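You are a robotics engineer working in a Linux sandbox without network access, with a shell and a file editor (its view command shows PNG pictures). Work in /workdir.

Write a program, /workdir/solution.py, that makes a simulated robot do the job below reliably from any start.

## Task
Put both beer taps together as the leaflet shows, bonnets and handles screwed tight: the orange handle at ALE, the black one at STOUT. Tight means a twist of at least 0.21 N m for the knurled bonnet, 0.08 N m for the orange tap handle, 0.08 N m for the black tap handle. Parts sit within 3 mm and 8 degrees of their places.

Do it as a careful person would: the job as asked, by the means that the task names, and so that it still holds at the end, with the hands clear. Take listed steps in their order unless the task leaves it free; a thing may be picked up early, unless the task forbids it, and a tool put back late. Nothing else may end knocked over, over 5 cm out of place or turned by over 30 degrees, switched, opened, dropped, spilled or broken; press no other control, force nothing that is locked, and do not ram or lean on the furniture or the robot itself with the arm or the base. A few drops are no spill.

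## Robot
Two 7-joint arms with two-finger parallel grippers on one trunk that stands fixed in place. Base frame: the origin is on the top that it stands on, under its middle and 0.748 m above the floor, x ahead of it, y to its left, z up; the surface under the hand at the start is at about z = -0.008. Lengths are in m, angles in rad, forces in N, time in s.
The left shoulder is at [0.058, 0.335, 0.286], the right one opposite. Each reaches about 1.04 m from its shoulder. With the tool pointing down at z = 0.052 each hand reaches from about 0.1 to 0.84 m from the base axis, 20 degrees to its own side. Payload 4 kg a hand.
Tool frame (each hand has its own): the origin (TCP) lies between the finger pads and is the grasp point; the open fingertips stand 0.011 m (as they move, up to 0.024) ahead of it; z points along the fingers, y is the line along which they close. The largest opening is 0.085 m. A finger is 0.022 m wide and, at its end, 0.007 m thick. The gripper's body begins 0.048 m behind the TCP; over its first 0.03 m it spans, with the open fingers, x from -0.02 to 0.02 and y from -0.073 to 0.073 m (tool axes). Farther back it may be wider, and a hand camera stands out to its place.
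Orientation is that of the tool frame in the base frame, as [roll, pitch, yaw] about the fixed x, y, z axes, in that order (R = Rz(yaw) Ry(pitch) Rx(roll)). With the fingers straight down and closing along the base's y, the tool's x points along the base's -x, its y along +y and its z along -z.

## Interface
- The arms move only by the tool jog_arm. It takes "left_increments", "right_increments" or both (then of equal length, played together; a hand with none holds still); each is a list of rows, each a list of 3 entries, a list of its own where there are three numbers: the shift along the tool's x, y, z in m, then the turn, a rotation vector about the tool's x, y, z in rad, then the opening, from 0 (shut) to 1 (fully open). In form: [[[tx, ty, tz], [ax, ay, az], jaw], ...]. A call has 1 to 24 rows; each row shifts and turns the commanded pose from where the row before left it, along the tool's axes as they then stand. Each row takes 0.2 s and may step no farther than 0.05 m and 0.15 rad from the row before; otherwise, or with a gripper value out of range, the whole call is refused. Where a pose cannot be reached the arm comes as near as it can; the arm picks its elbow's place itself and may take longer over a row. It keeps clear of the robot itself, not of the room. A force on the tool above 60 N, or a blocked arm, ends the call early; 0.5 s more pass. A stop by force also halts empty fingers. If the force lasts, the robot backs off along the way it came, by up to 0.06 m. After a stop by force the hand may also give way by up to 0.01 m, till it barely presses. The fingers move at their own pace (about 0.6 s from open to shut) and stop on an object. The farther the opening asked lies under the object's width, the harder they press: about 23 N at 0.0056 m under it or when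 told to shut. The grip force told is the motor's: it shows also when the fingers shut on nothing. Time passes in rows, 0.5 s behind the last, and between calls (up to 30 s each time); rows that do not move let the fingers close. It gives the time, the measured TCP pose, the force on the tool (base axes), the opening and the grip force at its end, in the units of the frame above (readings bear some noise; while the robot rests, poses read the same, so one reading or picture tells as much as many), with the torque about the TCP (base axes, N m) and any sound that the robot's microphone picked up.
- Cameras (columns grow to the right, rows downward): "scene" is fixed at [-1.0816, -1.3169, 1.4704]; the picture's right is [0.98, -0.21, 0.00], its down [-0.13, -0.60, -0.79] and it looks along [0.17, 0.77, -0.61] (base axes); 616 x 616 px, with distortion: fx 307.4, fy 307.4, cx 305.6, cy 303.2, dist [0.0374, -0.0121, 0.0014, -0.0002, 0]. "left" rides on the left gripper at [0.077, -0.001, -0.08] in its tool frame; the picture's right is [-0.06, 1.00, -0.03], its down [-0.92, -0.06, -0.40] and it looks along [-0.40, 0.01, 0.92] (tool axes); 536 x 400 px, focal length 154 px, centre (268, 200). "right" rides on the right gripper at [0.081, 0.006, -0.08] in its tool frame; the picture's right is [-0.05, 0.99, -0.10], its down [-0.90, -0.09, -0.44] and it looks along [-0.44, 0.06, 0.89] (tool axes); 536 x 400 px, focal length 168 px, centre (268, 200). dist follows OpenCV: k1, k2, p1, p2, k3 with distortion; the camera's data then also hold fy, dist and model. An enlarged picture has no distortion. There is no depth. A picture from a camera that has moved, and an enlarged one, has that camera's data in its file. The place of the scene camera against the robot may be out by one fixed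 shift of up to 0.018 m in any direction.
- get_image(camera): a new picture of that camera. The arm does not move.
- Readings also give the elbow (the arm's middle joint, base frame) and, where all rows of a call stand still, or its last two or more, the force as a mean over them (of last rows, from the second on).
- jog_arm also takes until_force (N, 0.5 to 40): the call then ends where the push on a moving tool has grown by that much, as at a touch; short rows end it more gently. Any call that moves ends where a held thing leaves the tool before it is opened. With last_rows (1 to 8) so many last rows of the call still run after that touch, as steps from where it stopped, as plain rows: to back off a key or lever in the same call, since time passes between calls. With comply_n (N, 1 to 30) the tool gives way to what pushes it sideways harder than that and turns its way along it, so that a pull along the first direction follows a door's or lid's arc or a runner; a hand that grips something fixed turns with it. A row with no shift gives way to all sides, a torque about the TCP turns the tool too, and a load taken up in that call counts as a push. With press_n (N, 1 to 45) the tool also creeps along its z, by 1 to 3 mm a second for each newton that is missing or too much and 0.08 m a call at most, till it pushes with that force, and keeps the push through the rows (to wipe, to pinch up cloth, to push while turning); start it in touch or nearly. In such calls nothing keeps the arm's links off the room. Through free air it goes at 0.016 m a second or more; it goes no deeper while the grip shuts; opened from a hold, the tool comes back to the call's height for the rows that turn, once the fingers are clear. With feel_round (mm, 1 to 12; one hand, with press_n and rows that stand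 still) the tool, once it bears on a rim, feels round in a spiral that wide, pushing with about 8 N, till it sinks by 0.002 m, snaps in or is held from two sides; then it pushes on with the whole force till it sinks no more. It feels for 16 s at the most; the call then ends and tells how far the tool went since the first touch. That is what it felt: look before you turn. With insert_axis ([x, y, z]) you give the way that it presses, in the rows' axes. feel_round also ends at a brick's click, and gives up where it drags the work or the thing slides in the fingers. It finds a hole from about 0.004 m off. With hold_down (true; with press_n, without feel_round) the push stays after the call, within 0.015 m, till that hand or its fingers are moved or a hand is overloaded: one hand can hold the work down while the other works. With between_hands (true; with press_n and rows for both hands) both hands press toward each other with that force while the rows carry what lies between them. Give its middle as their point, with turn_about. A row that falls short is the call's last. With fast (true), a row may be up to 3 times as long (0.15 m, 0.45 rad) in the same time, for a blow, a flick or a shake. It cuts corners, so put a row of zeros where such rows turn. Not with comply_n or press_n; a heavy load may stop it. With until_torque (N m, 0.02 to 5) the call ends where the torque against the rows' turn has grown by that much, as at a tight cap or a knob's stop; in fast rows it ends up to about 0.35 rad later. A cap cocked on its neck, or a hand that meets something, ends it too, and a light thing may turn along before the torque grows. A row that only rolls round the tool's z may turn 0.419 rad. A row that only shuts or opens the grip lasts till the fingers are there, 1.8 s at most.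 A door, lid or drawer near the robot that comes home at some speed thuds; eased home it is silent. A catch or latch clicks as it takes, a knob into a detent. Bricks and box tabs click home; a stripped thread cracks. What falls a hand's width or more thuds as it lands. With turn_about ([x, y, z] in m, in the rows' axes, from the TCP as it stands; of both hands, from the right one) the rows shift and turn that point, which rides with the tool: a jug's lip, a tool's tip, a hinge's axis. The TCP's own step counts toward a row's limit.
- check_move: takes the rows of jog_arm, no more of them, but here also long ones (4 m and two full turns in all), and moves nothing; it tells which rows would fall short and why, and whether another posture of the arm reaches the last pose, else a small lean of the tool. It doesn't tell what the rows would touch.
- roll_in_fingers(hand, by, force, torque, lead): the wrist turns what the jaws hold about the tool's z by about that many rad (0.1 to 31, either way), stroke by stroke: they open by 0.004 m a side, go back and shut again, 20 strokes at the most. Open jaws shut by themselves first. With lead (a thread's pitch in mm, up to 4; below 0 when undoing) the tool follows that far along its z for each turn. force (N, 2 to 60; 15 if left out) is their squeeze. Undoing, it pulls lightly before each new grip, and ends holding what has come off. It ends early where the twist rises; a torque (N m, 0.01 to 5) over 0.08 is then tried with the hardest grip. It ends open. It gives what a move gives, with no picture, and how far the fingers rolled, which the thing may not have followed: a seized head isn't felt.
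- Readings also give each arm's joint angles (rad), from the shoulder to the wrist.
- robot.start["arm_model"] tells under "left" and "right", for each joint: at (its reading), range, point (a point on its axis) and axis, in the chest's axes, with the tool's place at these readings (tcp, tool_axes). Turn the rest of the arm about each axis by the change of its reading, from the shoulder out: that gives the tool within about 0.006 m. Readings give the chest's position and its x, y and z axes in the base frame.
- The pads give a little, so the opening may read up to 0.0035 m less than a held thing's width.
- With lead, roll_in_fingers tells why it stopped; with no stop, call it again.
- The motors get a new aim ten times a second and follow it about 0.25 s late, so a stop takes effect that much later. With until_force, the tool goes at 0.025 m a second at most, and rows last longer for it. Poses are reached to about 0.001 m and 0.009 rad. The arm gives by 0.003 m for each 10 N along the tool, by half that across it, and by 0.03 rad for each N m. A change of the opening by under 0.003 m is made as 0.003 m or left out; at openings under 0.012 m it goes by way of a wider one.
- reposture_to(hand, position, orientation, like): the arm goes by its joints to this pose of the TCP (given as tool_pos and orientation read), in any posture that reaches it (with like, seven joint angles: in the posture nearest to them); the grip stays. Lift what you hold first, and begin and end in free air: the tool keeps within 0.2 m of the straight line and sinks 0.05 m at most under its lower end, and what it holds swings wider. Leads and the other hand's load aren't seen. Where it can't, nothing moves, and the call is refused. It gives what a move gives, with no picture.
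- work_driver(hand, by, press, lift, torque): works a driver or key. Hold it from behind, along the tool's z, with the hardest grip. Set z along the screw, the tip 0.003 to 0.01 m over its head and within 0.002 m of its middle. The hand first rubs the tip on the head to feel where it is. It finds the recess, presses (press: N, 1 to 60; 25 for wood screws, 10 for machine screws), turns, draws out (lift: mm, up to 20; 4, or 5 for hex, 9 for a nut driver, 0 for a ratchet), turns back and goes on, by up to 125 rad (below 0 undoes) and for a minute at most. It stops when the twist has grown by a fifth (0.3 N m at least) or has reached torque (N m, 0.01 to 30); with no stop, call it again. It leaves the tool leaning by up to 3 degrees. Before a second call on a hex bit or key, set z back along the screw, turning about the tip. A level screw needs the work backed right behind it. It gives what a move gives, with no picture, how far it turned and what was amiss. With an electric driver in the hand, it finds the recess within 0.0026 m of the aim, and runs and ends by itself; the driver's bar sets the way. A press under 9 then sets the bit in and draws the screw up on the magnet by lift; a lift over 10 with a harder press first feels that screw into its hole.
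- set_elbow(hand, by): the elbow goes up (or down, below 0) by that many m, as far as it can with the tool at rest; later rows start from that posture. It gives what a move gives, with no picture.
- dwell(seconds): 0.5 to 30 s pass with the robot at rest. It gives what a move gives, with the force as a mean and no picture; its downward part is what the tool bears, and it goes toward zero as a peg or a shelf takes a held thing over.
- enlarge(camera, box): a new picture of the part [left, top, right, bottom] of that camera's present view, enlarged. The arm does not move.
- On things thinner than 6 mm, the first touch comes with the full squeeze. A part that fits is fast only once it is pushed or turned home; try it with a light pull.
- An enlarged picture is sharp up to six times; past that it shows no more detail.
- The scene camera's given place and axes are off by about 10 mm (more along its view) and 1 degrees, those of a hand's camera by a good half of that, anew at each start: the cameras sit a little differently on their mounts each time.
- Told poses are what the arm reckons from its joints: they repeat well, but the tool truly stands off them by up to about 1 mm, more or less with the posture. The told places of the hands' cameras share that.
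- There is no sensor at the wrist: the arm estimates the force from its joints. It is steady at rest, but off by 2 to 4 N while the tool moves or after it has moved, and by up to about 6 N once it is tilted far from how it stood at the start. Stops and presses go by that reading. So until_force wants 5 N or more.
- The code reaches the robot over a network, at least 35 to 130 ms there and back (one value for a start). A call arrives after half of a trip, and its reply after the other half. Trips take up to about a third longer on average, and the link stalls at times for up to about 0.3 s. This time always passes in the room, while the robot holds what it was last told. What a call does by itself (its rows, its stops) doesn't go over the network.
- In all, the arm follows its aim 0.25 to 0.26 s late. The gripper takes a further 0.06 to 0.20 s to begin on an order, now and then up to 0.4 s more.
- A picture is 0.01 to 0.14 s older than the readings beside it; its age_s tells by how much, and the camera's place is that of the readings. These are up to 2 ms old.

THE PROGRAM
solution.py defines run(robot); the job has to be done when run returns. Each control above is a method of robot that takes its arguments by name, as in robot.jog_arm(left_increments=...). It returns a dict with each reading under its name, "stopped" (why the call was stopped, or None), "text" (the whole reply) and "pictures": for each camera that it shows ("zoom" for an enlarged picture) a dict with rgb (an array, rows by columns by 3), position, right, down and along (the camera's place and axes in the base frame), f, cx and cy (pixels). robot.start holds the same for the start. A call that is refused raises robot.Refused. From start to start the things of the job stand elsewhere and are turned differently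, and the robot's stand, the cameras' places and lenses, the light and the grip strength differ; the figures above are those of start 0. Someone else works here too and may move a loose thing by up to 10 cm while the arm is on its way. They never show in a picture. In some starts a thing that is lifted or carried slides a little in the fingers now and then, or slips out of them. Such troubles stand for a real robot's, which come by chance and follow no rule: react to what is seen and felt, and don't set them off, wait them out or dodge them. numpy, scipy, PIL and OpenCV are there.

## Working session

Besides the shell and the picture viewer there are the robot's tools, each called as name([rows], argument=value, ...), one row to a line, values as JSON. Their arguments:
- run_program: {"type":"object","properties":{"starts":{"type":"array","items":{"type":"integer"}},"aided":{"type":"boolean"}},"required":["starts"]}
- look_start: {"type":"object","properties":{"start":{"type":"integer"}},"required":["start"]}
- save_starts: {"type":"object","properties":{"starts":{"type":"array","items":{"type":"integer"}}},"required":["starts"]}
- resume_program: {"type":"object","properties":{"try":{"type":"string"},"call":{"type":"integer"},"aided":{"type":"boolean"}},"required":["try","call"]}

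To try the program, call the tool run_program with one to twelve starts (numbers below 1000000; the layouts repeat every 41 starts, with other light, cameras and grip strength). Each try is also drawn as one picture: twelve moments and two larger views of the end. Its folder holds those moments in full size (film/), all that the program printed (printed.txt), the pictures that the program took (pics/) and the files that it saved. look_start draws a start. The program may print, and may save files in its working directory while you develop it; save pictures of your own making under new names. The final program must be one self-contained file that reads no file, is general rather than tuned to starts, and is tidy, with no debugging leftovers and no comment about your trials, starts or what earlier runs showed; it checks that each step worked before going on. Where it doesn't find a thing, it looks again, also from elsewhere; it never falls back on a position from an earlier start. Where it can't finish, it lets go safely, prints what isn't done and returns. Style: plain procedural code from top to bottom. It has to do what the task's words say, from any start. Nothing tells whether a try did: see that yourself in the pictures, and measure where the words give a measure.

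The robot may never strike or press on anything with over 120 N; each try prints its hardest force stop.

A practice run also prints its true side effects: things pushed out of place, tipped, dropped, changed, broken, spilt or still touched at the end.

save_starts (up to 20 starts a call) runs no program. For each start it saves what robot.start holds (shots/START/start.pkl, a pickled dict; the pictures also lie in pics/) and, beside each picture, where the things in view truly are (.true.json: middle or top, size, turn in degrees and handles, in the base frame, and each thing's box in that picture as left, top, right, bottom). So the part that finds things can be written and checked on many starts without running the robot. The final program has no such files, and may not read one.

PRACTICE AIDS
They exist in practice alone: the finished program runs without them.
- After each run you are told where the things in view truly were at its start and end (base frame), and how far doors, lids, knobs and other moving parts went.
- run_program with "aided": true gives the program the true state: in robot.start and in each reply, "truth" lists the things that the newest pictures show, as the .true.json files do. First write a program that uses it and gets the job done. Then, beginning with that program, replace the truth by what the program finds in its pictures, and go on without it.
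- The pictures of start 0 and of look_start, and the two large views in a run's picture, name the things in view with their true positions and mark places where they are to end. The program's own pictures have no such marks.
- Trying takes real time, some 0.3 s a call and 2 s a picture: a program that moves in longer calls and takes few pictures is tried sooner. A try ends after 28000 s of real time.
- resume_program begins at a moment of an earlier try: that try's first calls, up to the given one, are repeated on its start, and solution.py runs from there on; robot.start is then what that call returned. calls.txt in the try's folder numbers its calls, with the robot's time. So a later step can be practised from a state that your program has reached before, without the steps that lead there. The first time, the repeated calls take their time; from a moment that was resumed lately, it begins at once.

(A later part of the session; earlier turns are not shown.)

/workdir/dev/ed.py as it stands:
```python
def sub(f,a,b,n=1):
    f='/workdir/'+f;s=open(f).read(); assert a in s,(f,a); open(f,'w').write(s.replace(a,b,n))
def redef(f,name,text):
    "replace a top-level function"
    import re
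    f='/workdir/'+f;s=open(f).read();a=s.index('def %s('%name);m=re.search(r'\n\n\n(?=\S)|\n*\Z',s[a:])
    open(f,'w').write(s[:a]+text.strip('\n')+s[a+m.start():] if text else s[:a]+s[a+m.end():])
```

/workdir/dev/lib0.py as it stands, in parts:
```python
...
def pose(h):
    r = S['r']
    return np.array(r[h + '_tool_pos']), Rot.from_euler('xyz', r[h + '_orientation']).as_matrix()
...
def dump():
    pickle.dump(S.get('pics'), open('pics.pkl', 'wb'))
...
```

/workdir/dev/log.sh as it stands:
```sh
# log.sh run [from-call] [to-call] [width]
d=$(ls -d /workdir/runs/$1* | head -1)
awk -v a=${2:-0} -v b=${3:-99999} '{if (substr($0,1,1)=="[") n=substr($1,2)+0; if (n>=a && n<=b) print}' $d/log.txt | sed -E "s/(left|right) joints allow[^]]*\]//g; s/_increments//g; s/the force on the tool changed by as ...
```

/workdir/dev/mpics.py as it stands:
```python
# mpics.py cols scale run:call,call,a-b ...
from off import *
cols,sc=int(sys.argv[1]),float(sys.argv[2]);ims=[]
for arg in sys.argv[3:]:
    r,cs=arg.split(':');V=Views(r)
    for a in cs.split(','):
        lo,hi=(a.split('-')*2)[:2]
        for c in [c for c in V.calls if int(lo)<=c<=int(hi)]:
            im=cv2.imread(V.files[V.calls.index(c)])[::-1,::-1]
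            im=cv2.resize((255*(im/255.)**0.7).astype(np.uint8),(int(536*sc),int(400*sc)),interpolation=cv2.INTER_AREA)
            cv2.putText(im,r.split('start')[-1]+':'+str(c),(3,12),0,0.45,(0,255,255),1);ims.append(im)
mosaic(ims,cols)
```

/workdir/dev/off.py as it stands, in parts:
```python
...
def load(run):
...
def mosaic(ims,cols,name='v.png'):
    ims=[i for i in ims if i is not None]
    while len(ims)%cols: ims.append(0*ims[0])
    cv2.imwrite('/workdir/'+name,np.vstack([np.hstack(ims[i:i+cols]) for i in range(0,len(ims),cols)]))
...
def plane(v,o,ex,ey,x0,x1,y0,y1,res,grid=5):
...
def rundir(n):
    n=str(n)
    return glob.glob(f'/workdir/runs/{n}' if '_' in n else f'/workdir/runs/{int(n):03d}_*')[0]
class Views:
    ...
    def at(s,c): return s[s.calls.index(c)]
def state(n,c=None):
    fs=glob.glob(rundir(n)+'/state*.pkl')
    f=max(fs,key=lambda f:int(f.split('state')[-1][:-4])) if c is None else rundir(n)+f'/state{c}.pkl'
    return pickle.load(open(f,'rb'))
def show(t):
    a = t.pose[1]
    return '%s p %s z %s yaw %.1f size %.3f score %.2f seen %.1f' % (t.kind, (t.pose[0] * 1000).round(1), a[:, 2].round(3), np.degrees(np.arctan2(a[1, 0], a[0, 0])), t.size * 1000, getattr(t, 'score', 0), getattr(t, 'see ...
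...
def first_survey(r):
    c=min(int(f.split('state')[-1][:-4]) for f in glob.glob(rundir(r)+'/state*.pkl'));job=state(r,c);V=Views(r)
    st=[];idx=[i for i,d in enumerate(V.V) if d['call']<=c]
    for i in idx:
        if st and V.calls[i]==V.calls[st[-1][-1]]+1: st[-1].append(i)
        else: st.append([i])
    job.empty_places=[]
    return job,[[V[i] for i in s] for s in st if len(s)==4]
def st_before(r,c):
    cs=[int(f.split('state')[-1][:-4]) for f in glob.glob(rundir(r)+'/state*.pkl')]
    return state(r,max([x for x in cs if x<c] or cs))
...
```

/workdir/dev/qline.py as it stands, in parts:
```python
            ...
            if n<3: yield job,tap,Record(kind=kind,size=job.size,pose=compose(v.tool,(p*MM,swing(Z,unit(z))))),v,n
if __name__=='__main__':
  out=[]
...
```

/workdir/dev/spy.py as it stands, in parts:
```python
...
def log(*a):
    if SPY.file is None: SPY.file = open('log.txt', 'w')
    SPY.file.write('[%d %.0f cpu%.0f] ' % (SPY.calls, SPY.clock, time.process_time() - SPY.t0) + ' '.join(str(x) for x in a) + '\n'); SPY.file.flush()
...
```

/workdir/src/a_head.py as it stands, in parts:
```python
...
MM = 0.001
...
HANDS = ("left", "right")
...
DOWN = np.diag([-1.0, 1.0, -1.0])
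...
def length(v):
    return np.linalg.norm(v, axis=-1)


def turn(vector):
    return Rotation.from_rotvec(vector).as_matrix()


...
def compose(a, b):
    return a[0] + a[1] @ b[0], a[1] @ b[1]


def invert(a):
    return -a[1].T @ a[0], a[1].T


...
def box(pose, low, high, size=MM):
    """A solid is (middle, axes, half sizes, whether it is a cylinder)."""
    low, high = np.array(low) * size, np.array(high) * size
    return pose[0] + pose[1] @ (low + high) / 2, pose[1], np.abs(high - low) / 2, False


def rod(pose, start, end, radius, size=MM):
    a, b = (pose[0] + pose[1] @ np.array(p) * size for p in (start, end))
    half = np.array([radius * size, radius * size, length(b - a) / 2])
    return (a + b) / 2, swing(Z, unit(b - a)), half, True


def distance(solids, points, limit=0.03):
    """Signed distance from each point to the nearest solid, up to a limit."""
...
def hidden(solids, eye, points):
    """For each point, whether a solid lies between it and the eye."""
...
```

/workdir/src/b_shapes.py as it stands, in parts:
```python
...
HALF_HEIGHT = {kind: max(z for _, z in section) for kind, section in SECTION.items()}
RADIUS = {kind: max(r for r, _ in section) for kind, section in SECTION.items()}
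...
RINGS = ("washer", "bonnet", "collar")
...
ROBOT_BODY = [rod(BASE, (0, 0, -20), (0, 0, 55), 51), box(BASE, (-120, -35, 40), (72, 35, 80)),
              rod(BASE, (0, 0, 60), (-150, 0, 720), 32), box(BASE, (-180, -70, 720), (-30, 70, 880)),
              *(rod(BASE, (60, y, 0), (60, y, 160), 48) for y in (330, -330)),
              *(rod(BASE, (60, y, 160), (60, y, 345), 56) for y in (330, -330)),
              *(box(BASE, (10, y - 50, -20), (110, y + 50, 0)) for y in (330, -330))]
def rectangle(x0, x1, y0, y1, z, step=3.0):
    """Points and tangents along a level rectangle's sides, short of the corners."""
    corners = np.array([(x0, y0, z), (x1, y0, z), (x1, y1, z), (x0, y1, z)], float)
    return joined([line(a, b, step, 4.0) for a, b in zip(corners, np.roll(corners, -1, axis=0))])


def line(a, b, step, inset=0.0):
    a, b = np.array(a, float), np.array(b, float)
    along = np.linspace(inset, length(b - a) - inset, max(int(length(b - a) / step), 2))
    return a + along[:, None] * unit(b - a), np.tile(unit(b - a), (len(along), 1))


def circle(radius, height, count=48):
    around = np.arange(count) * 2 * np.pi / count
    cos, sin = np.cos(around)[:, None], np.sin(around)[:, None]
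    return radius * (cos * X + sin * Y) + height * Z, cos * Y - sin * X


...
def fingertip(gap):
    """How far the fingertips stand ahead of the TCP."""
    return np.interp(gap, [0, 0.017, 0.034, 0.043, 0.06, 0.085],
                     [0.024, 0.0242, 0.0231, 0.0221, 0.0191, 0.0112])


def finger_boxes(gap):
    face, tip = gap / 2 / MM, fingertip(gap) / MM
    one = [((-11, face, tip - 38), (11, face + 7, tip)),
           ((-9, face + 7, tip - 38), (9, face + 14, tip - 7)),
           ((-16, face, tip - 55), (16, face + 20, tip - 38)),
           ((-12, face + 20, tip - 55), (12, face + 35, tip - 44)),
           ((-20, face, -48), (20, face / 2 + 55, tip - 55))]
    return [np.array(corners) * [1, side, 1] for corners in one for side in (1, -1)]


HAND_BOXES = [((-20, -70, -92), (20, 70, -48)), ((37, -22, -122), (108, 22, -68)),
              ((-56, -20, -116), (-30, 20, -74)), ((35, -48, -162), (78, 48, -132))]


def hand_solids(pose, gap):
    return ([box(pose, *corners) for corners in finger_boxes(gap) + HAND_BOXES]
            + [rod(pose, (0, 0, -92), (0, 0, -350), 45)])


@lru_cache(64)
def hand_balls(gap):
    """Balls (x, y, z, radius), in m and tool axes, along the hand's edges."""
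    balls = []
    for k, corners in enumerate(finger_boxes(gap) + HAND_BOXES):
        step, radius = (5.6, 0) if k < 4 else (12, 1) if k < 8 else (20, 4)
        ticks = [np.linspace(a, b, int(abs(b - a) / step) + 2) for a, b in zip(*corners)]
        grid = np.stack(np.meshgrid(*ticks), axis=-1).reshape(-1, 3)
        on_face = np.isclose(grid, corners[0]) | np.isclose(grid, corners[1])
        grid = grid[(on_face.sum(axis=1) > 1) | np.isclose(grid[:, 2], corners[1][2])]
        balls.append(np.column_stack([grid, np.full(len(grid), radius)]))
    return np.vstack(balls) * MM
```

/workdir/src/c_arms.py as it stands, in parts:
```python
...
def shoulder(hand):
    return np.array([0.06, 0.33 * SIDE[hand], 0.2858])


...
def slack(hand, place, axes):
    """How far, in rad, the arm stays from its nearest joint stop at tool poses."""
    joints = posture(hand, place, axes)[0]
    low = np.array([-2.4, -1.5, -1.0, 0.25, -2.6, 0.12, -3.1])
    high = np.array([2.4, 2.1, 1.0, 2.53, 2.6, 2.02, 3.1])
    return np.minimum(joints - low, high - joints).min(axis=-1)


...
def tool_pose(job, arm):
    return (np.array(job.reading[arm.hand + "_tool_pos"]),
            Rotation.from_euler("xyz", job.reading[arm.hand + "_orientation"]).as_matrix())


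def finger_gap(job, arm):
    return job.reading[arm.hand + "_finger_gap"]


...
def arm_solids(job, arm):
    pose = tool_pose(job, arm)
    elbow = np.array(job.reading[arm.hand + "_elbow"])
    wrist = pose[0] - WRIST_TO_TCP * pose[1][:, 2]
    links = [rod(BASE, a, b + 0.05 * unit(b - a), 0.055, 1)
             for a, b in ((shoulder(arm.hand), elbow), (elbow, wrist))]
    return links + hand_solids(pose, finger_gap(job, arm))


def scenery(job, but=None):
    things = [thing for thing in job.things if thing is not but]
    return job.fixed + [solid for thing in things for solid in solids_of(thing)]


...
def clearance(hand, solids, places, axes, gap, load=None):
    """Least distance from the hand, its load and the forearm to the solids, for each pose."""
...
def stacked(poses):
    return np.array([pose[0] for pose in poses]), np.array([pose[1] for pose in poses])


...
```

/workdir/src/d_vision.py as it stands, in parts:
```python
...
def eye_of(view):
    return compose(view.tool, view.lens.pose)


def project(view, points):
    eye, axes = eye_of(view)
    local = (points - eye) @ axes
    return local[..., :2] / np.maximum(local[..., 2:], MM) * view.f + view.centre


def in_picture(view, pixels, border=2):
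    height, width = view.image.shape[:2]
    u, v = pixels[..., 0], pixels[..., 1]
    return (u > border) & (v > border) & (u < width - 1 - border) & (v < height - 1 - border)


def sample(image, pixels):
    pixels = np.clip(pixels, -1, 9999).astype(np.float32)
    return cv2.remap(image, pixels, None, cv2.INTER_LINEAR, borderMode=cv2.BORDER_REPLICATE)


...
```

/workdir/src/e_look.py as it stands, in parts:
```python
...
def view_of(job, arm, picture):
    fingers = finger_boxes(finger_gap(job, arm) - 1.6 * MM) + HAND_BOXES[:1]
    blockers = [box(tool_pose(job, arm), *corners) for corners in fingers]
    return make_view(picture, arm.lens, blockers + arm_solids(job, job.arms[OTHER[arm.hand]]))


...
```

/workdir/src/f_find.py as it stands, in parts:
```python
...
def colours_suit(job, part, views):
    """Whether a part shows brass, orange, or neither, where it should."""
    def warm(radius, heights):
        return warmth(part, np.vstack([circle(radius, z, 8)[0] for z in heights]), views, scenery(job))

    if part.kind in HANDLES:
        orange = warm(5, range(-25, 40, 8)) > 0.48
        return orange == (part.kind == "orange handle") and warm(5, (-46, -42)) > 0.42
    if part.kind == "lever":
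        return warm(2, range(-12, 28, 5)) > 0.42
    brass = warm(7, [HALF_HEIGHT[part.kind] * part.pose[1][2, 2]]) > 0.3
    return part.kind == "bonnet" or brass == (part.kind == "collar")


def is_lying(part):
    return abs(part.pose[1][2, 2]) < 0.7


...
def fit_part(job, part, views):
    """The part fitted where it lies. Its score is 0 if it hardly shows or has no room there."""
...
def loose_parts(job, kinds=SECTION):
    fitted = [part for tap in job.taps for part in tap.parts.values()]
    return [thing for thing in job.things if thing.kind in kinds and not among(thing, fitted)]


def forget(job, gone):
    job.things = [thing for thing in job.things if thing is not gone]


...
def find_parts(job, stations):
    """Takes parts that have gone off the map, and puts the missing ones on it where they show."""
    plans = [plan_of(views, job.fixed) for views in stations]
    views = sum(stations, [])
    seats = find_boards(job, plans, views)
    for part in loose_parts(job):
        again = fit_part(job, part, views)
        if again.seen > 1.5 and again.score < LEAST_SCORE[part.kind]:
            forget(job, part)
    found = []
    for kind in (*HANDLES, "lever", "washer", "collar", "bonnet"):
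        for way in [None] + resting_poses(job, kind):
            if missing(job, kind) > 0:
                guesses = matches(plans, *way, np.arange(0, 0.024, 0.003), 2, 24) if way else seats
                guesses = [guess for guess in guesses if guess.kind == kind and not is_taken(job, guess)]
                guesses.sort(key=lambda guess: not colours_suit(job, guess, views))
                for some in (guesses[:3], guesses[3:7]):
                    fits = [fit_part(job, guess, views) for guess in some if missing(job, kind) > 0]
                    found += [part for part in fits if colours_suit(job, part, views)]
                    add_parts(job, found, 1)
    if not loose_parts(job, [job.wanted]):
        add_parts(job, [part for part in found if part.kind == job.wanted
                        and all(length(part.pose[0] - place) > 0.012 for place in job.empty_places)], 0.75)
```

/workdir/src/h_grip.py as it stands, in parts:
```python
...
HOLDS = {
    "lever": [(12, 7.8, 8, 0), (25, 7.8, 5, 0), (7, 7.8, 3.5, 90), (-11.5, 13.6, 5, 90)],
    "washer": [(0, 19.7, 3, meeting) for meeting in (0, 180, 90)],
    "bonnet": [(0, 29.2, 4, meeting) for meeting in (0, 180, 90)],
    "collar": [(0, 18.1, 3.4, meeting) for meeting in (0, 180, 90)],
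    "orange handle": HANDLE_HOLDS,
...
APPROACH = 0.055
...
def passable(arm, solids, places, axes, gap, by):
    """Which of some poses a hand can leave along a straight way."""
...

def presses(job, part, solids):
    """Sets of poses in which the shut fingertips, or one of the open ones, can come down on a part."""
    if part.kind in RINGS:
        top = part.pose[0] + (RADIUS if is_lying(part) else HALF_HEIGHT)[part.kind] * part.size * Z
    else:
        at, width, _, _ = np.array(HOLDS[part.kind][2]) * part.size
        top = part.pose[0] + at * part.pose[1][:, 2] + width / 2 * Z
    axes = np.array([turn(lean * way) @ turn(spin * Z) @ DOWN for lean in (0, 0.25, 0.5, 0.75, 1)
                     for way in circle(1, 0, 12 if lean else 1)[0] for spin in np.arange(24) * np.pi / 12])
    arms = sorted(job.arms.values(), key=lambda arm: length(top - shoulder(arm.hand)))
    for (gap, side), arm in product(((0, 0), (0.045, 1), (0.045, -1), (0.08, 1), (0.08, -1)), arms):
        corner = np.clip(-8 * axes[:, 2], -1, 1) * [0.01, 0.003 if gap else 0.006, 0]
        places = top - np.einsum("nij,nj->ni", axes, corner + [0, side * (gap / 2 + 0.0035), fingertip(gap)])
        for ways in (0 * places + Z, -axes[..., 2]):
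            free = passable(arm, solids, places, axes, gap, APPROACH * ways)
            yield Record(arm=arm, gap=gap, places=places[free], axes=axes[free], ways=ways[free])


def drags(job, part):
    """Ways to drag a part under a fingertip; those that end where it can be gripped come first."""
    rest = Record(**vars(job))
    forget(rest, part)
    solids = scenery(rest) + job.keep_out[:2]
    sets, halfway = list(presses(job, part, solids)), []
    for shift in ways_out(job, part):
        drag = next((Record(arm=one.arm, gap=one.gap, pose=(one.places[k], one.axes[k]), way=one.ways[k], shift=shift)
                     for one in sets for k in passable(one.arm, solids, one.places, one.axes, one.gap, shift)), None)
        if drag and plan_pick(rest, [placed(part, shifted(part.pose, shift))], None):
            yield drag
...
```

```bash
cd /workdir/dev && cat > /tmp/t.py <<'EOF'
import sys; sys.path.insert(0,'/workdir/dev')
from off import *
job=state('040_start22');part=loose_parts(job,['collar'])[0]
top=part.pose[0]+0.005*Z;solids=scenery(job,part)+job.keep_out[:2];S=job.stand.pose[1]
axes=Rotation.random(9000,random_state=0).as_matrix();axes=axes[axes[:,2,2]<-0.2]
for gap,side in ((0,0),(.045,1),(.045,-1),(.085,1),(.085,-1)):
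    corner = np.clip(-8 * axes[:, 2], -1, 1) * [0.01, 0.003 if gap else 0.006, 0]
    places = top - np.einsum("nij,nj->ni", axes, corner + [0, side * (gap / 2 + 0.0035), fingertip(gap)])
    B=hand_balls(gap);pts=places[:,None]+B[:,:3]@axes.transpose(0,2,1);D=distance(solids,pts)-B[:,3];c=D.min(1)
    print(gap,side)
    for k in np.argsort(-c)[:4]:
        j=D[k].argmin()
        print('   %.1f'%(c[k]*1000),'z',(axes[k][:,2]@S).round(2),'y',(axes[k][:,1]@S).round(2),'ball',(B[j]*1000).round(),'at',((pts[k,j]-job.stand.pose[0])@S/job.size).round(),[round(float(slack(h,places[k],axes[k])),2) for h in HANDS])
EOF
python3 /tmp/t.py; python3 mpics.py 3 0.75 040_start22:420-425
```

```text
0 0
   -2.3 z [ 0.65 -0.39 -0.66] y [-0.72 -0.03 -0.69] ball [-56.  -7. -74.   4.] at [52. 44. 66.] [0.01, 0.64]
   -3.6 z [ 0.73 -0.49 -0.47] y [-0.35 -0.87  0.35] ball [ 20. -70. -77.   4.] at [59. 70. 56.] [-0.06, 0.65]
   -4.0 z [ 0.81 -0.43 -0.4 ] y [-0.24 -0.86  0.44] ball [  7.  55. -31.   4.] at [ 44. -58.  69.] [0.01, 0.67]
   -4.2 z [ 0.66 -0.29 -0.69] y [-0.73 -0.06 -0.68] ball [ 20.   0. -31.   4.] at [ 57. -47.  56.] [0.1, 0.51]
0.045 1
   -4.3 z [ 0.43 -0.53 -0.73] y [0.87 0.46 0.19] ball [ -9. -36.  -6.   0.] at [ 35. -60.  29.] [-0.46, 0.79]
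   -4.4 z [ 0.58 -0.37 -0.73] y [0.76 0.57 0.31] ball [  0. -30. -16.   0.] at [ 36. -57.  25.] [0.03, 0.57]
   -4.5 z [ 0.47 -0.34 -0.81] y [0.81 0.53 0.24] ball [  9. -36.  -6.   0.] at [ 34. -56.  17.] [-0.06, 0.57]
   -4.6 z [ 0.62 -0.23 -0.75] y [0.44 0.89 0.09] ball [ 20. -22. -33.   4.] at [ 33. -58.  38.] [0.21, 0.4]
0.045 -1
   -2.9 z [ 0.76 -0.46 -0.46] y [-0.54 -0.84 -0.06] ball [-16.  32. -16.   1.] at [ 33. -62.  17.] [0.03, 0.08]
   -3.5 z [ 0.94  0.01 -0.35] y [ 0.14 -0.93  0.33] ball [ 20.  18. -48.   4.] at [ 45. -67.  72.] [0.35, -0.03]
   -4.1 z [ 0.93  0.09 -0.36] y [ 0.15 -0.97  0.16] ball [ 20.   0. -48.   4.] at [ 44. -61.  64.] [0.07, 0.17]
   -4.1 z [ 0.8  -0.45 -0.41] y [-0.54 -0.83 -0.14] ball [ 16.  22. -25.   1.] at [ 40. -59.  43.] [0.06, -0.03]
0.085 1
   0.0 z [ 0.85 -0.32 -0.41] y [-0.46 -0.09 -0.89] ball [-56. -20. -74.   4.] at [64. 40. 91.] [0.09, 0.58]
   -0.6 z [ 0.31 -0.59 -0.74] y [ 0.77  0.62 -0.17] ball [-20.   0. -48.   4.] at [ 55. -45.  78.] [-0.38, 0.81]
   -1.2 z [ 0.83 -0.4  -0.39] y [-0.41  0.03 -0.91] ball [-12.  78. -33.   1.] at [ 47. -15.  -0.] [0.05, 0.65]
   -3.0 z [ 0.61 -0.39 -0.69] y [-0.49  0.5  -0.71] ball [ 20.   0. -48.   4.] at [ 74. -44.  81.] [-0.05, 0.61]
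0.085 -1
   0.4 z [ 0.63 -0.59 -0.5 ] y [-0.59 -0.79  0.18] ball [ 20.   0. -48.   4.] at [ 43. -43.  70.] [-0.1, 0.42]
   -0.1 z [ 0.76 -0.46 -0.46] y [-0.54 -0.84 -0.06] ball [-56.   7. -74.   4.] at [-13. -25.   4.] [0.1, 0.01]
   -0.5 z [ 0.86 -0.42 -0.28] y [-0.27 -0.85  0.45] ball [-20. -76. -44.   4.] at [50.  8.  3.] [0.17, 0.49]
   -0.7 z [ 0.62 -0.65 -0.44] y [-0.68 -0.73  0.12] ball [  7. -70. -92.   4.] at [51. 42. 64.] [-0.15, 0.34]
```

View /workdir/v.png

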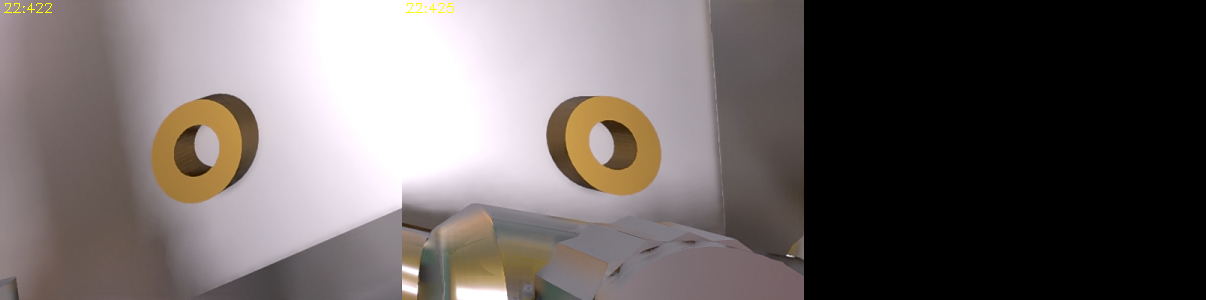

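```bash
cd /workdir/dev && grep -n "hand_over" ../runs/040_start12/log.txt | head -3; sh log.sh 040_start12 478 492 120 | cut -c1-140; cat > /tmp/t.py <<'EOF'
import sys; sys.path.insert(0,'/workdir/dev')
from off import *
def wire(s):
    m,a,h,rd=s;P=[]
    for k in range(3):
        for u,v in product((-1,1),repeat=2):
            p=np.zeros((40,3));p[:,k]=np.linspace(-1,1,40);p[:,(k+1)%3]=u;p[:,(k+2)%3]=v;P.append(p*h)
    return m+np.vstack(P)@a.T
V=Views('040_start21');ims=[]
for c in (242,248):
    v=V.at(c)
    for x in (12,19):
        ims.append(plane(v,v.tool[0]+x*MM*v.tool[1][:,0],v.tool[1][:,1],-v.tool[1][:,2],-75,75,-30,70,0.25,10))
mosaic(ims,2)
EOF
python3 /tmp/t.py
```

```text
461:[493 884 cpu79] > hand_over  right ALE -> True 
554:[582 1119 cpu86] > hand_over  right STOUT -> True 
[478 855] > fit_load -> <orange handle p [ 425.5 -373.2 66.7] z [-0.01 0.981 0.193] score 0.55 seen 0.8> moved [ 0.7 -0.
[478 855] > pick -> True 
[479 858] . set_elbow {hand: right, by: 0.1} p [0.4257, -0.3881, 0.0807] F [0.0, -1.0, -0.8] M [0.03, 0.02, -0.18] gap 0
[481 862] . {right: 16} p [0.33, -0.0202, 0.383] F [1.5, -0.1, -0.2] M [-0.09, 0.14, -0.22] gap 0.0207 22.9 el1 | 
[482 862] > fit_load -> <orange handle p [329.6 -0.5 379.6] z [-0.003 0.712 0.702] score 0.55 seen 0.8> moved [ 0.1 -0.1
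[483 865] . reposture_to {hand: left, position: [0.33, 0.22, 0.39], like: [0.387, -0.054, -0.0, 1.645, 0.0, 1.55, 0.0], 
[485 869] . {left: 12} p [0.3299, 0.0731, 0.4521] F [-1.3, 2.0, 0.9] M [-0.02, -0.22, 0.04] gap 0.0405 0.0 el1 | 
[486 869] fit grasp orange handle moved [1. 1.2 0. ] turn [0.7 0.4 0. ] score 0.54 seen 0.53
[487 872] . {left: 9, until_force: 8} p [0.3305, 0.0321, 0.414] F [-0.7, 2.7, 1.5] M [0.08, -0.05, 0.27] gap 0.0405 0.0 
[488 874] . {left: 2} p [0.3305, 0.0321, 0.4145] F [-0.9, 3.1, 3.0] M [0.04, -0.04, 0.27] gap 0.0261 22.5 el1 | 
[488 874] > grasp -> True 
[489 875] . {right: 2} p [0.3301, -0.0203, 0.3835] F [1.7, -0.2, 0.5] M [-0.03, 0.19, -0.22] gap 0.0333 0.0 el1 | 
[490 877] . {right: 6} p [0.332, -0.0633, 0.4256] F [0.6, 0.4, 0.3] M [-0.17, 0.19, -0.31] gap 0.0333 0.0 el1 | 
[492 882] . {right: 22} p [0.3295, -0.2199, 0.3893] F [-0.5, -0.4, 0.8] M [0.09, -0.05, -0.07] gap 0.0333 0.2 el0 | 
```

View /workdir/v.png

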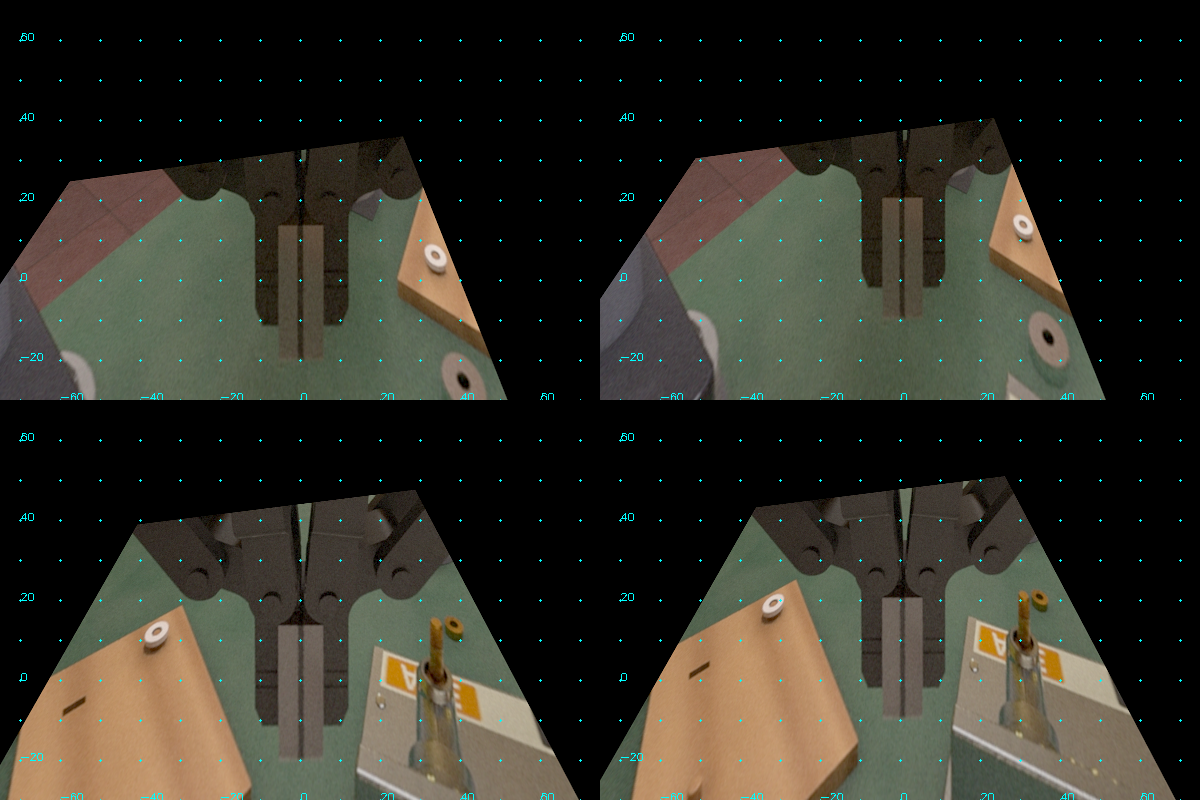

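```bash
cd /workdir/dev && cp -r ../src /tmp/src_040 && cat > /tmp/e.py <<'EOF'
import sys; sys.path.insert(0,'/workdir/dev')
from ed import *
s=open('/workdir/src/b_shapes.py').read()
s=s[:s.index('def finger_boxes')]+'''def finger_boxes(gap):
    face, tip = gap / 2 / MM, fingertip(gap) / MM
    one = [((-11, face, tip - 38), (11, face + 7, tip)),
           ((-9, face + 7, tip - 38), (9, face + 14, tip - 7)),
           ((-16, face, tip - 55), (16, face + 20, tip - 38)),
           ((-20, face, -48), (20, face + 20, tip - 55))]
    return [np.array(corners) * [1, side, 1] for corners in one for side in (1, -1)]


def finger_links(gap):
    """The ends of rods, 14 mm thick, that fill the fingers' outer links."""
    face, tip = gap / 2 / MM, fingertip(gap) / MM
    knuckle = 8, min(55.5 + face / 3.7, 63), -63.5 - face / 1.8
    return [np.array([end, knuckle]) * [x, y, 1] for end in ((8, face + 26, tip - 51), (8, 31, -83))
            for x, y in product((1, -1), repeat=2)]


HAND_BOXES = [((-20, -43, -92), (20, 43, -48)), ((-56, -20, -116), (-30, 20, -74)),
              ((37, -22, -122), (108, 22, -68)), ((35, -48, -162), (78, 48, -132))]


def finger_solids(pose, gap):
    return ([box(pose, *corners) for corners in finger_boxes(gap)]
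            + [rod(pose, *ends, 7) for ends in finger_links(gap)])


def hand_solids(pose, gap):
    return (finger_solids(pose, gap) + [box(pose, *corners) for corners in HAND_BOXES]
            + [rod(pose, (0, 0, -92), (0, 0, -350), 45)])


@lru_cache(64)
def hand_balls(gap):
    """Balls (x, y, z, radius), in m and tool axes, along the hand's edges."""
    balls = [np.linspace([*a, 7], [*b, 7], 6) for a, b in finger_links(gap)]
    for k, corners in enumerate(finger_boxes(gap) + HAND_BOXES):
        step, radius = (5.6, 0) if k < 4 else (12, 1) if k < 8 else (15, 2) if k < 10 else (20, 4)
        ticks = [np.linspace(a, b, int(abs(b - a) / step) + 2) for a, b in zip(*corners)]
        grid = np.stack(np.meshgrid(*ticks), axis=-1).reshape(-1, 3)
        on_face = np.isclose(grid, corners[0]) | np.isclose(grid, corners[1])
        grid = grid[(on_face.sum(axis=1) > 1) | np.isclose(grid[:, 2], corners[1][2])]
        balls.append(np.column_stack([grid, np.full(len(grid), radius)]))
    return np.vstack(balls) * MM


'''
open('/workdir/src/b_shapes.py','w').write(s)
sub('src/e_look.py','''    fingers = finger_boxes(finger_gap(job, arm) - 1.6 * MM) + HAND_BOXES[:1]
    blockers = [box(tool_pose(job, arm), *corners) for corners in fingers]
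''','''    pose = tool_pose(job, arm)
    blockers = finger_solids(pose, finger_gap(job, arm) - 1.6 * MM) + [box(pose, *HAND_BOXES[0])]
''')
redef('src/h_grip.py','presses','''
def presses(job, part, solids):
    """Sets of poses in which the shut fingertips, or one of the open ones, can come down on a part."""
    if part.kind in RINGS:
        top = part.pose[0] + (RADIUS if is_lying(part) else HALF_HEIGHT)[part.kind] * part.size * Z
    else:
        at, width, _, _ = np.array(HOLDS[part.kind][2]) * part.size
        top = part.pose[0] + at * part.pose[1][:, 2] + width / 2 * Z
    coarse = np.array([turn(lean * way) @ turn(spin * Z) @ DOWN for lean in (0, 0.25, 0.5, 0.75, 1)
                       for way in circle(1, 0, 12 if lean else 1)[0] for spin in np.arange(12) * np.pi / 6])
    nudges = np.array(list(product((0, 1, -1), repeat=3)))
    arms = sorted(job.arms.values(), key=lambda arm: length(top - shoulder(arm.hand)))
    for (gap, side), arm in product(((0, 0), (0.08, 1), (0.08, -1)), arms):
        axes = coarse
        for spread in (0.15, 0.08, 0.04, 0):
            corner = np.clip(-8 * axes[:, 2], -1, 1) * [0.01, 0.003 if gap else 0.006, 0]
            places = top - np.einsum("nij,nj->ni", axes, corner + [0, side * (gap / 2 + 0.0035), fingertip(gap)])
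            room = np.minimum(clearance(arm.hand, solids, places, axes, gap),
                              0.1 * slack(arm.hand, places, axes) - 0.012)
            if not spread or np.sum(room > 4 * MM) > 12:
                break
            axes = (axes[np.argsort(-room)[:20], None] @ turn(spread * nudges)).reshape(-1, 3, 3)
        order = np.argsort(-np.minimum(room, 4 * MM), kind="stable")[:np.sum(room > 1.5 * MM)]
        places, axes = places[order], axes[order]
        for ways in (0 * places + Z, -axes[..., 2]):
            free = passable(arm, solids, places, axes, gap, APPROACH * ways)
            yield Record(arm=arm, gap=gap, places=places[free], axes=axes[free], ways=ways[free])
''')
EOF
python3 /tmp/e.py
cat > /tmp/t.py <<'EOF'
import sys; sys.path.insert(0,'/workdir/dev')
from off import *
print(len(hand_balls(0)))
job=state('040_start22');part=loose_parts(job,['collar'])[0];print(show(part), compose(invert(job.stand.pose),part.pose)[0]/job.size)
t=time.time();S=scenery(job,part)+job.keep_out[:2]
for s in presses(job,part,S): print(s.arm.hand,s.gap,len(s.places),end='; ')
print(time.time()-t)
for d in islice(drags(job,part),4): print(d.arm.hand,d.gap,d.pose[1][:,2],d.pose[1][:,1],d.way,d.shift,clearance(d.arm.hand,S,*stacked([d.pose]),d.gap),time.time()-t)
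EOF
python3 /tmp/t.py
```

```text
528
collar p [339.5 -26.9   2.4] z [0. 0. 1.] yaw -0.1 size 1.036 score 0.77 seen 1.4 [ 92.6102 -34.3036   3.6994]
right 0 0; right 0 85; left 0 4; left 0 5; right 0.08 0; right 0.08 8; left 0.08 0; left 0.08 0; right 0.08 5; right 0.08 52; left 0.08 0; left 0.08 0; 13.872913837432861
right 0 [ 0.7953 -0.2866 -0.5342] [-0.4679  0.2702 -0.8415] [-0.7953  0.2866  0.5342] [-0.025   0.0433  0.    ] [0.0043] 37.129934310913086
right 0 [ 0.8203 -0.3765 -0.4305] [-0.5617 -0.389  -0.7302] [-0.8203  0.3765  0.4305] [-0.0433  0.025   0.    ] [0.0046] 43.62667942047119
right 0 [ 0.8203 -0.3765 -0.4305] [-0.5685 -0.4549 -0.6855] [-0.8203  0.3765  0.4305] [-0.0953  0.055   0.    ] [0.0051] 59.654052734375
right 0 [ 0.7287 -0.4207 -0.5403] [-0.6827 -0.5083 -0.5249] [-0.7287  0.4207  0.5403] [-0.11  0.    0.  ] [0.0021] 60.213889598846436
```

```bash
cd /workdir/dev; cat qfind.py; cat state.py one.py par.sh
```

```text
from off import *
for r in RUNS[int(sys.argv[1])::2]:
    V,job,T=dataset(r)
    job.size=size=job.things[0].size;job.table=tz=job.things[0].pose[0][2]-PLATE*size
    job.stand,job.leaflet=job.things
    job.fixed=ROBOT_BODY+solids_of(job.stand)+solids_of(job.leaflet);job.things=[];job.taps=[];job.empty_places=[];job.wanted=None
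    t0=time.time()
    find_parts(job,[[V.at(c) for c in cs] for cs in job.stations[1:]])
    o=[];t1=time.time()
    for p in job.things:
        if p.kind=='board': continue
        t,calls=min(job.close,key=lambda c:length(p.pose[0]-c[0]['centre']))
        f=fit_part(job,p,[V.at(c) for c in calls])
        o.append('%s%s %.2f>%.2f e%.1f t%.0f'%(p.kind[:2],'' if p.kind.split()[0] in t['name'] else '!!!',p.score,f.score,1000*length(f.pose[0]-t['centre']),np.degrees(angle(f.pose[1][:,2],Z))-t['tilt']))
        p.pose=f.pose
    print(r[9:],len(job.things),round(t1-t0),'|'.join(o).replace('0.','.'))
    pickle.dump(job,open('/workdir/dev/map_%s.pkl'%r[9:],'wb'))
import sys,base64,glob,zlib
# state.py run call [run call ...] -> dev/_state.py ; the spy picks the state whose tool poses match robot.start
a=sys.argv[1:];S=[]
for r,c in zip(a[::2],a[1::2]):
    d=glob.glob(f'/workdir/runs/{r}*')[0]
    S.append((int(c),base64.b64encode(zlib.compress(open(f'{d}/state{c}.pkl','rb').read())).decode()))
open('/workdir/dev/_state.py','w').write('\nSTATE=%r\n'%S)
_install1 = install
def install(job, tap, kind):
    return True if kind in tap.parts else _install1(job, tap, kind) and False
# par.sh script args: run halves 0 and 1 in parallel
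cd /workdir/dev; export OMP_NUM_THREADS=1 OPENBLAS_NUM_THREADS=1; s=$1; shift
python3 $s 0 "$@" > /tmp/o0 2>&1 & python3 $s 1 "$@" > /tmp/o1 2>&1; wait; cat /tmp/o0 /tmp/o1
```

```bash
cd /workdir/dev && cat > qlost.py <<'EOF'
# qlost.py RUN kind x y z(mm) calls... : replay find_parts with the wanted part taken off the map
import off,re
from off import *
def stations_at(V,c):
    st=[];i=V.calls.index(c)
    while i>=3 and V.calls[i]-V.calls[i-3]==3 and len(st)<6 and (not st or V.calls[i+1]-V.calls[i]<9):
        st.append([V[k] for k in range(i-3,i+1)]);i-=4
    return st
def replay(r,kind,c,n,T=None):
    V=Views(r);job=st_before(r,c);job.wanted=kind;job.fixed=ROBOT_BODY+job.fixed[8 if r<'041' else 10:];job.empty_places=[]
    for p in loose_parts(job,[kind]): forget(job,p)
    st=stations_at(V,c)[:n];out=[]
    def fp(job,part,views):
        f=fit_part(job,part,views)
        if part.kind==kind: out.append('%s%.2f/%.1f%s'%('*'*int(T is not None and length(part.pose[0]-T)<.03),f.score,f.seen,'' if colours_suit(job,f,views) else 'c'))
        return f
    off.fit_part=fp;t=time.time();find_parts(job,st);off.fit_part=fit_part
    print(r,c,len(st),'%.0fs'%(time.time()-t),' '.join(out),[show(p) for p in loose_parts(job,[kind])])
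if __name__=='__main__':
    r,kind=sys.argv[2:4];T=np.array(sys.argv[4:7],float)*MM
    L=[(int(m[1]),int(m[2])) for l in open(rundir(r)+'/log.txt') for m in [re.match(r'\[(\d+) .*> find_parts +\[(\d+)\]',l)] if m]
    for c,n in [x for x in L if int(sys.argv[7])<=x[0]<=int(sys.argv[8])][int(sys.argv[1])::2]: replay(r,kind,c,n,T)
EOF
sh par.sh qlost.py 040_start21 lever 47 -273 4 240 660
```

```text
040_start21 250 3 18s 0.00/0.7 0.00/0.7 0.17/2.2 0.18/2.3 0.00/0.7 0.19/2.3 0.40/0.9 0.34/1.0 0.43/0.9 0.43/1.1 0.23/3.0c 0.43/1.0c 0.31/1.0c ['lever p [ 250.3 -372.9   23.4] z [-0.999 -0.031  0.032] yaw 90.4 size 0.943 score 0.43 seen 1.1']
040_start21 317 6 19s 0.14/3.7c 0.21/1.6c 0.15/2.0c 0.16/3.2c 0.16/3.2c 0.21/1.6c *0.45/3.1 0.00/5.7 0.22/7.0c 0.39/3.9c 0.00/1.5c 0.00/0.6c 0.00/1.1c ['lever p [  46.3 -273.5    2.9] z [ 0.855  0.515 -0.064] yaw 121.6 size 0.943 score 0.45 seen 3.1']
040_start21 395 3 9s 0.09/1.8 0.16/1.9 0.16/1.9 *0.56/3.1 0.00/0.1 0.00/0.9 ['lever p [  46.8 -274.5    2.6] z [ 0.846  0.525 -0.095] yaw 123.5 size 0.943 score 0.56 seen 3.1']
040_start21 456 6 39s 0.14/2.9c 0.15/2.9 0.13/2.4c 0.15/2.5c 0.15/2.9 0.15/2.5c 0.30/4.7c 0.42/3.1c 0.36/1.1c 0.33/1.4c 0.33/1.6c 0.25/5.3c 0.29/4.0c []
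040_start21 519 3 15s 0.13/2.9c 0.16/2.6 0.16/2.6 *0.50/1.0 *0.34/1.0 *0.50/1.0 ['lever p [  46.5 -274.3    1.6] z [ 0.857  0.511 -0.068] yaw -59.3 size 0.943 score 0.50 seen 1.0']
040_start21 573 3 15s 0.00/1.4c 0.38/2.4 0.33/3.0 0.36/4.1 *0.51/1.0 *0.44/1.0 *0.44/1.0 ['lever p [  46.3 -274.7    3.7] z [ 0.849  0.513 -0.129] yaw 121.2 size 0.943 score 0.51 seen 1.0']
040_start21 655 6 31s 0.15/3.0c 0.16/3.6 0.14/1.7c 0.16/2.8c 0.15/3.4 0.15/2.7c 0.00/1.6 0.00/0.5 0.00/0.7c 0.36/3.0c 0.21/3.5c 0.00/3.0c 0.28/6.0c []
040_start21 274 3 19s 0.13/3.0c 0.15/2.7c 0.15/1.2c 0.00/0.1c 0.15/2.7c 0.00/0.8c 0.00/1.0c *0.27/1.0 0.00/1.7 0.00/1.7 *0.00/1.5 *0.25/1.3 0.00/3.4c []
040_start21 354 3 24s 0.13/2.9 0.16/2.6 0.16/2.6 *0.59/2.0 0.33/4.2 0.31/4.0 ['lever p [  46.7 -274.6    3.6] z [ 0.853  0.518 -0.057] yaw 121.6 size 0.943 score 0.59 seen 2.0']
040_start21 413 3 20s 0.13/2.3c 0.17/2.2 0.17/2.2 0.37/2.7 0.30/3.0c 0.19/2.5c 0.31/2.8c 0.23/3.0c 0.37/3.0c 0.21/2.1c ['lever p [394.9 186.7  12.7] z [-0.472  0.88   0.048] yaw 8.0 size 0.943 score 0.37 seen 2.7']
040_start21 498 3 24s 0.11/2.3 0.15/2.0 0.15/1.9 0.35/6.9 0.00/1.3 0.30/4.5 0.33/5.8 0.35/1.0c 0.33/1.0c 0.34/1.0c ['lever p [ 67.1 159.2  15.7] z [ 0.827 -0.49  -0.277] yaw -14.8 size 0.943 score 0.35 seen 6.9']
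040_start21 544 3 16s 0.15/1.6 0.15/2.3 0.15/2.3 *0.50/5.9 0.23/3.1 0.00/0.7c ['lever p [  46.9 -274.3    1.8] z [ 0.855  0.508 -0.101] yaw 120.8 size 0.943 score 0.50 seen 5.9']
040_start21 615 6 37s 0.15/2.7c 0.18/2.4c 0.13/3.1c 0.21/2.1c 0.22/2.1c 0.17/2.5c 0.00/2.3 0.00/1.9 0.00/4.2 0.32/5.2c 0.45/4.0c 0.23/6.0c 0.00/0.9c []
```

```bash
cd /workdir/dev && cat > qcol.py <<'EOF'
from off import *
R=[os.path.basename(d) for d in sorted(glob.glob('/workdir/runs/039*')+glob.glob('/workdir/runs/040*')+glob.glob('/workdir/runs/028*'))]
def cols(thing,marks,views,solids):
    points=thing.pose[0]+marks@thing.pose[1].T*thing.size;o=[]
    for v in views:
        p=project(v,points);s=in_picture(v,p)
        if s.sum()<len(s)/2: continue
        c=sample(v.rgb,p[None])[0]+1.;s&=~hidden(solids+v.blockers,eye_of(v)[0],points)&(c[:,1]<235)
        if s.sum()>len(s)/2:
            r,g,b=c[s].T;o.append((np.median((r-b)/(r+b)),np.median((g-b)/(g+b))))
    return o
out=[]
for r in R[int(sys.argv[1])::2]:
    job,st=first_survey(r);views=sum(st[-6:],[])
    for t in job.things:
        m={'lever':np.vstack([circle(2,z,8)[0] for z in range(-12,28,5)]),'collar':circle(7,5,12)[0],'board':rectangle(-80,80,-55,55,0,15)[0],'orange handle':np.vstack([circle(5,z,8)[0] for z in range(-25,40,8)]),'black handle':np.vstack([circle(5,z,8)[0] for z in (-46,-42)]),'washer':circle(7,2.5,12)[0],'bonnet':circle(9,8.5,12)[0]}[t.kind]
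        out+=[(r,t.kind,c) for c in cols(t,m,views,scenery(job,t))]
        if t.kind=='board':
            for y in (60,-60): out+=[(r,'side',c) for c in cols(t,line((-70,y*1.01,-9),(70,y*1.01,-9),10)[0],views,scenery(job))]
    out+=[(r,'label',c) for c in cols(job.stand,rectangle(-10,10,23,93,0)[0],views,[])]
pickle.dump(out,open('/tmp/c%s.pkl'%sys.argv[1],'wb'))
EOF
sh par.sh qcol.py; python3 - <<'EOF'
import pickle,cv2,numpy as np
D=pickle.load(open('/tmp/c0.pkl','rb'))+pickle.load(open('/tmp/c1.pkl','rb'))
im=np.full((620,620,3),255,np.uint8)
C={'lever':(0,160,0),'collar':(200,200,0),'black handle':(0,0,0),'board':(200,0,200),'side':(255,0,0),'orange handle':(0,0,255),'label':(0,160,255),'washer':(150,150,150),'bonnet':(200,180,180)}
for r,k,(a,b) in D: cv2.circle(im,(int(100+a*500),int(520-b*500)),1,C[k],-1)
for i,k in enumerate(C): cv2.putText(im,k,(5,15+15*i),0,.45,C[k])
for t in np.arange(0,1.01,.2):
    cv2.putText(im,'%.1f'%t,(int(90+t*500),610),0,.4,(0,0,0));cv2.putText(im,'%.1f'%t,(595,int(524-t*500)),0,.4,(0,0,0))
cv2.imwrite('/workdir/v.png',im)
EOF
```

```text
(no output)
```

View /workdir/v.png

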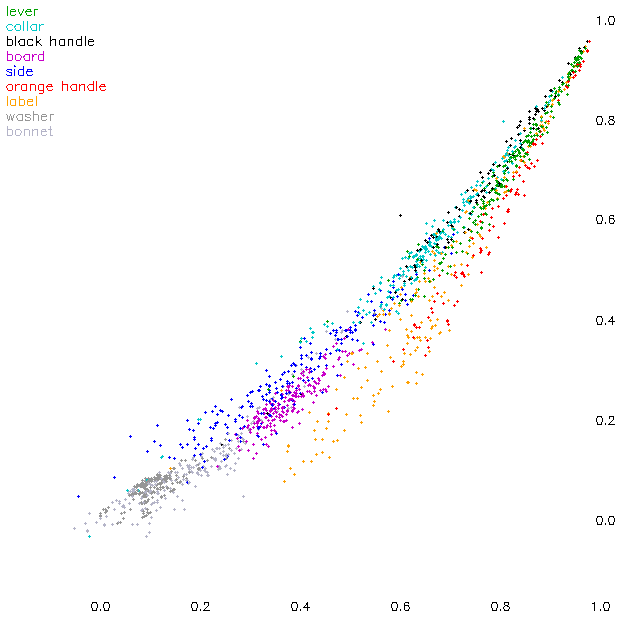

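```bash
cd /workdir/dev && cat > /tmp/e.py <<'EOF'
import sys; sys.path.insert(0,'/workdir/dev')
from ed import *
sub('src/f_find.py','return warm(2, range(-12, 28, 5)) > 0.42','return warm(2, range(-12, 28, 5)) > 0.55')
sub('src/f_find.py','np.arange(0, 0.024, 0.003), 2, 24)','np.arange(0, 0.024, 0.003), 2, 60)')
EOF
python3 /tmp/e.py; sh par.sh qlost.py 040_start21 lever 47 -273 4 240 660 | cut -c1-250
```

```text
040_start21 250 3 10s 0.00/0.7c 0.00/0.7c 0.17/2.2c 0.18/2.3c 0.00/0.7c 0.19/2.3c 0.00/1.0 0.00/1.0 0.50/1.4 ['lever p [386.  141.4  19. ] z [0.892 0.441 0.098] yaw -95.1 size 0.943 score 0.50 seen 1.4']
040_start21 317 6 22s 0.14/3.7c 0.21/1.6c 0.15/2.0c 0.16/3.2c 0.21/1.6c 0.16/3.2c *0.45/3.1 0.31/4.6c 0.22/7.0c 0.39/3.9c 0.00/1.5c 0.00/0.6c 0.00/1.1c ['lever p [  46.3 -273.5    2.9] z [ 0.855  0.515 -0.064] yaw 121.6 size 0.943 score 0.45 seen 3.1
040_start21 395 3 10s 0.09/1.8c 0.16/1.9c 0.16/1.9c *0.56/3.1 0.00/0.1 0.00/0.9 ['lever p [  46.8 -274.5    2.6] z [ 0.846  0.525 -0.095] yaw 123.5 size 0.943 score 0.56 seen 3.1']
040_start21 456 6 46s 0.14/2.9c 0.15/2.9c 0.13/2.4c 0.15/2.5c 0.15/2.9c 0.15/2.5c 0.42/3.1c 0.30/4.7c 0.36/1.1c 0.33/1.4c 0.33/1.6c 0.25/5.3c 0.29/4.0c []
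040_start21 519 3 16s 0.13/2.9c 0.16/2.6c 0.16/2.6c *0.50/1.0 *0.34/1.0 *0.50/1.0 ['lever p [  46.5 -274.3    1.6] z [ 0.857  0.511 -0.068] yaw -59.3 size 0.943 score 0.50 seen 1.0']
040_start21 573 3 13s 0.00/1.4c 0.38/2.4 *0.51/1.0 ['lever p [  46.3 -274.7    3.7] z [ 0.849  0.513 -0.129] yaw 121.2 size 0.943 score 0.51 seen 1.0']
040_start21 655 6 37s 0.15/3.0c 0.16/3.6c 0.14/1.7c 0.16/2.8c 0.15/3.4c 0.15/2.7c 0.00/1.6 0.00/0.5 0.00/0.7c 0.36/3.0c 0.21/3.5c 0.00/3.0c 0.28/6.0c []
040_start21 274 3 12s 0.13/3.0c 0.15/2.7c 0.15/1.2c 0.00/0.1c 0.15/2.7c 0.00/0.8c *0.27/1.0 0.00/1.7 0.00/1.7 *0.00/1.5 *0.25/1.3 *0.22/1.4 *0.21/1.5 []
040_start21 354 3 20s 0.13/2.9c 0.16/2.6c 0.16/2.6c *0.59/2.0 0.33/4.2 0.31/4.0 ['lever p [  46.7 -274.6    3.6] z [ 0.853  0.518 -0.057] yaw 121.6 size 0.943 score 0.59 seen 2.0']
040_start21 413 3 24s 0.13/2.3c 0.17/2.2c 0.17/2.2c 0.37/2.7c 0.31/2.8c 0.34/2.3c 0.37/3.0c 0.21/2.1c 0.31/1.9c 0.31/1.8c []
040_start21 498 3 27s 0.11/2.3c 0.15/2.0c 0.15/1.9c 0.35/6.9 0.30/4.5 0.33/5.8 0.00/0.5c 0.24/3.1c 0.35/1.0c 0.33/1.0c ['lever p [ 67.1 159.2  15.7] z [ 0.827 -0.49  -0.277] yaw -14.8 size 0.943 score 0.35 seen 6.9']
040_start21 544 3 18s 0.15/1.6c 0.15/2.3c 0.15/2.3c *0.50/5.9 0.23/3.1c 0.00/0.7c ['lever p [  46.9 -274.3    1.8] z [ 0.855  0.508 -0.101] yaw 120.8 size 0.943 score 0.50 seen 5.9']
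040_start21 615 6 37s 0.15/2.7c 0.18/2.4c 0.13/3.1c 0.21/2.1c 0.17/2.5c 0.22/2.1c 0.00/2.3 0.00/1.9 *0.27/3.1 0.45/4.0c 0.23/6.0c 0.00/0.9c 0.00/1.2c []
```

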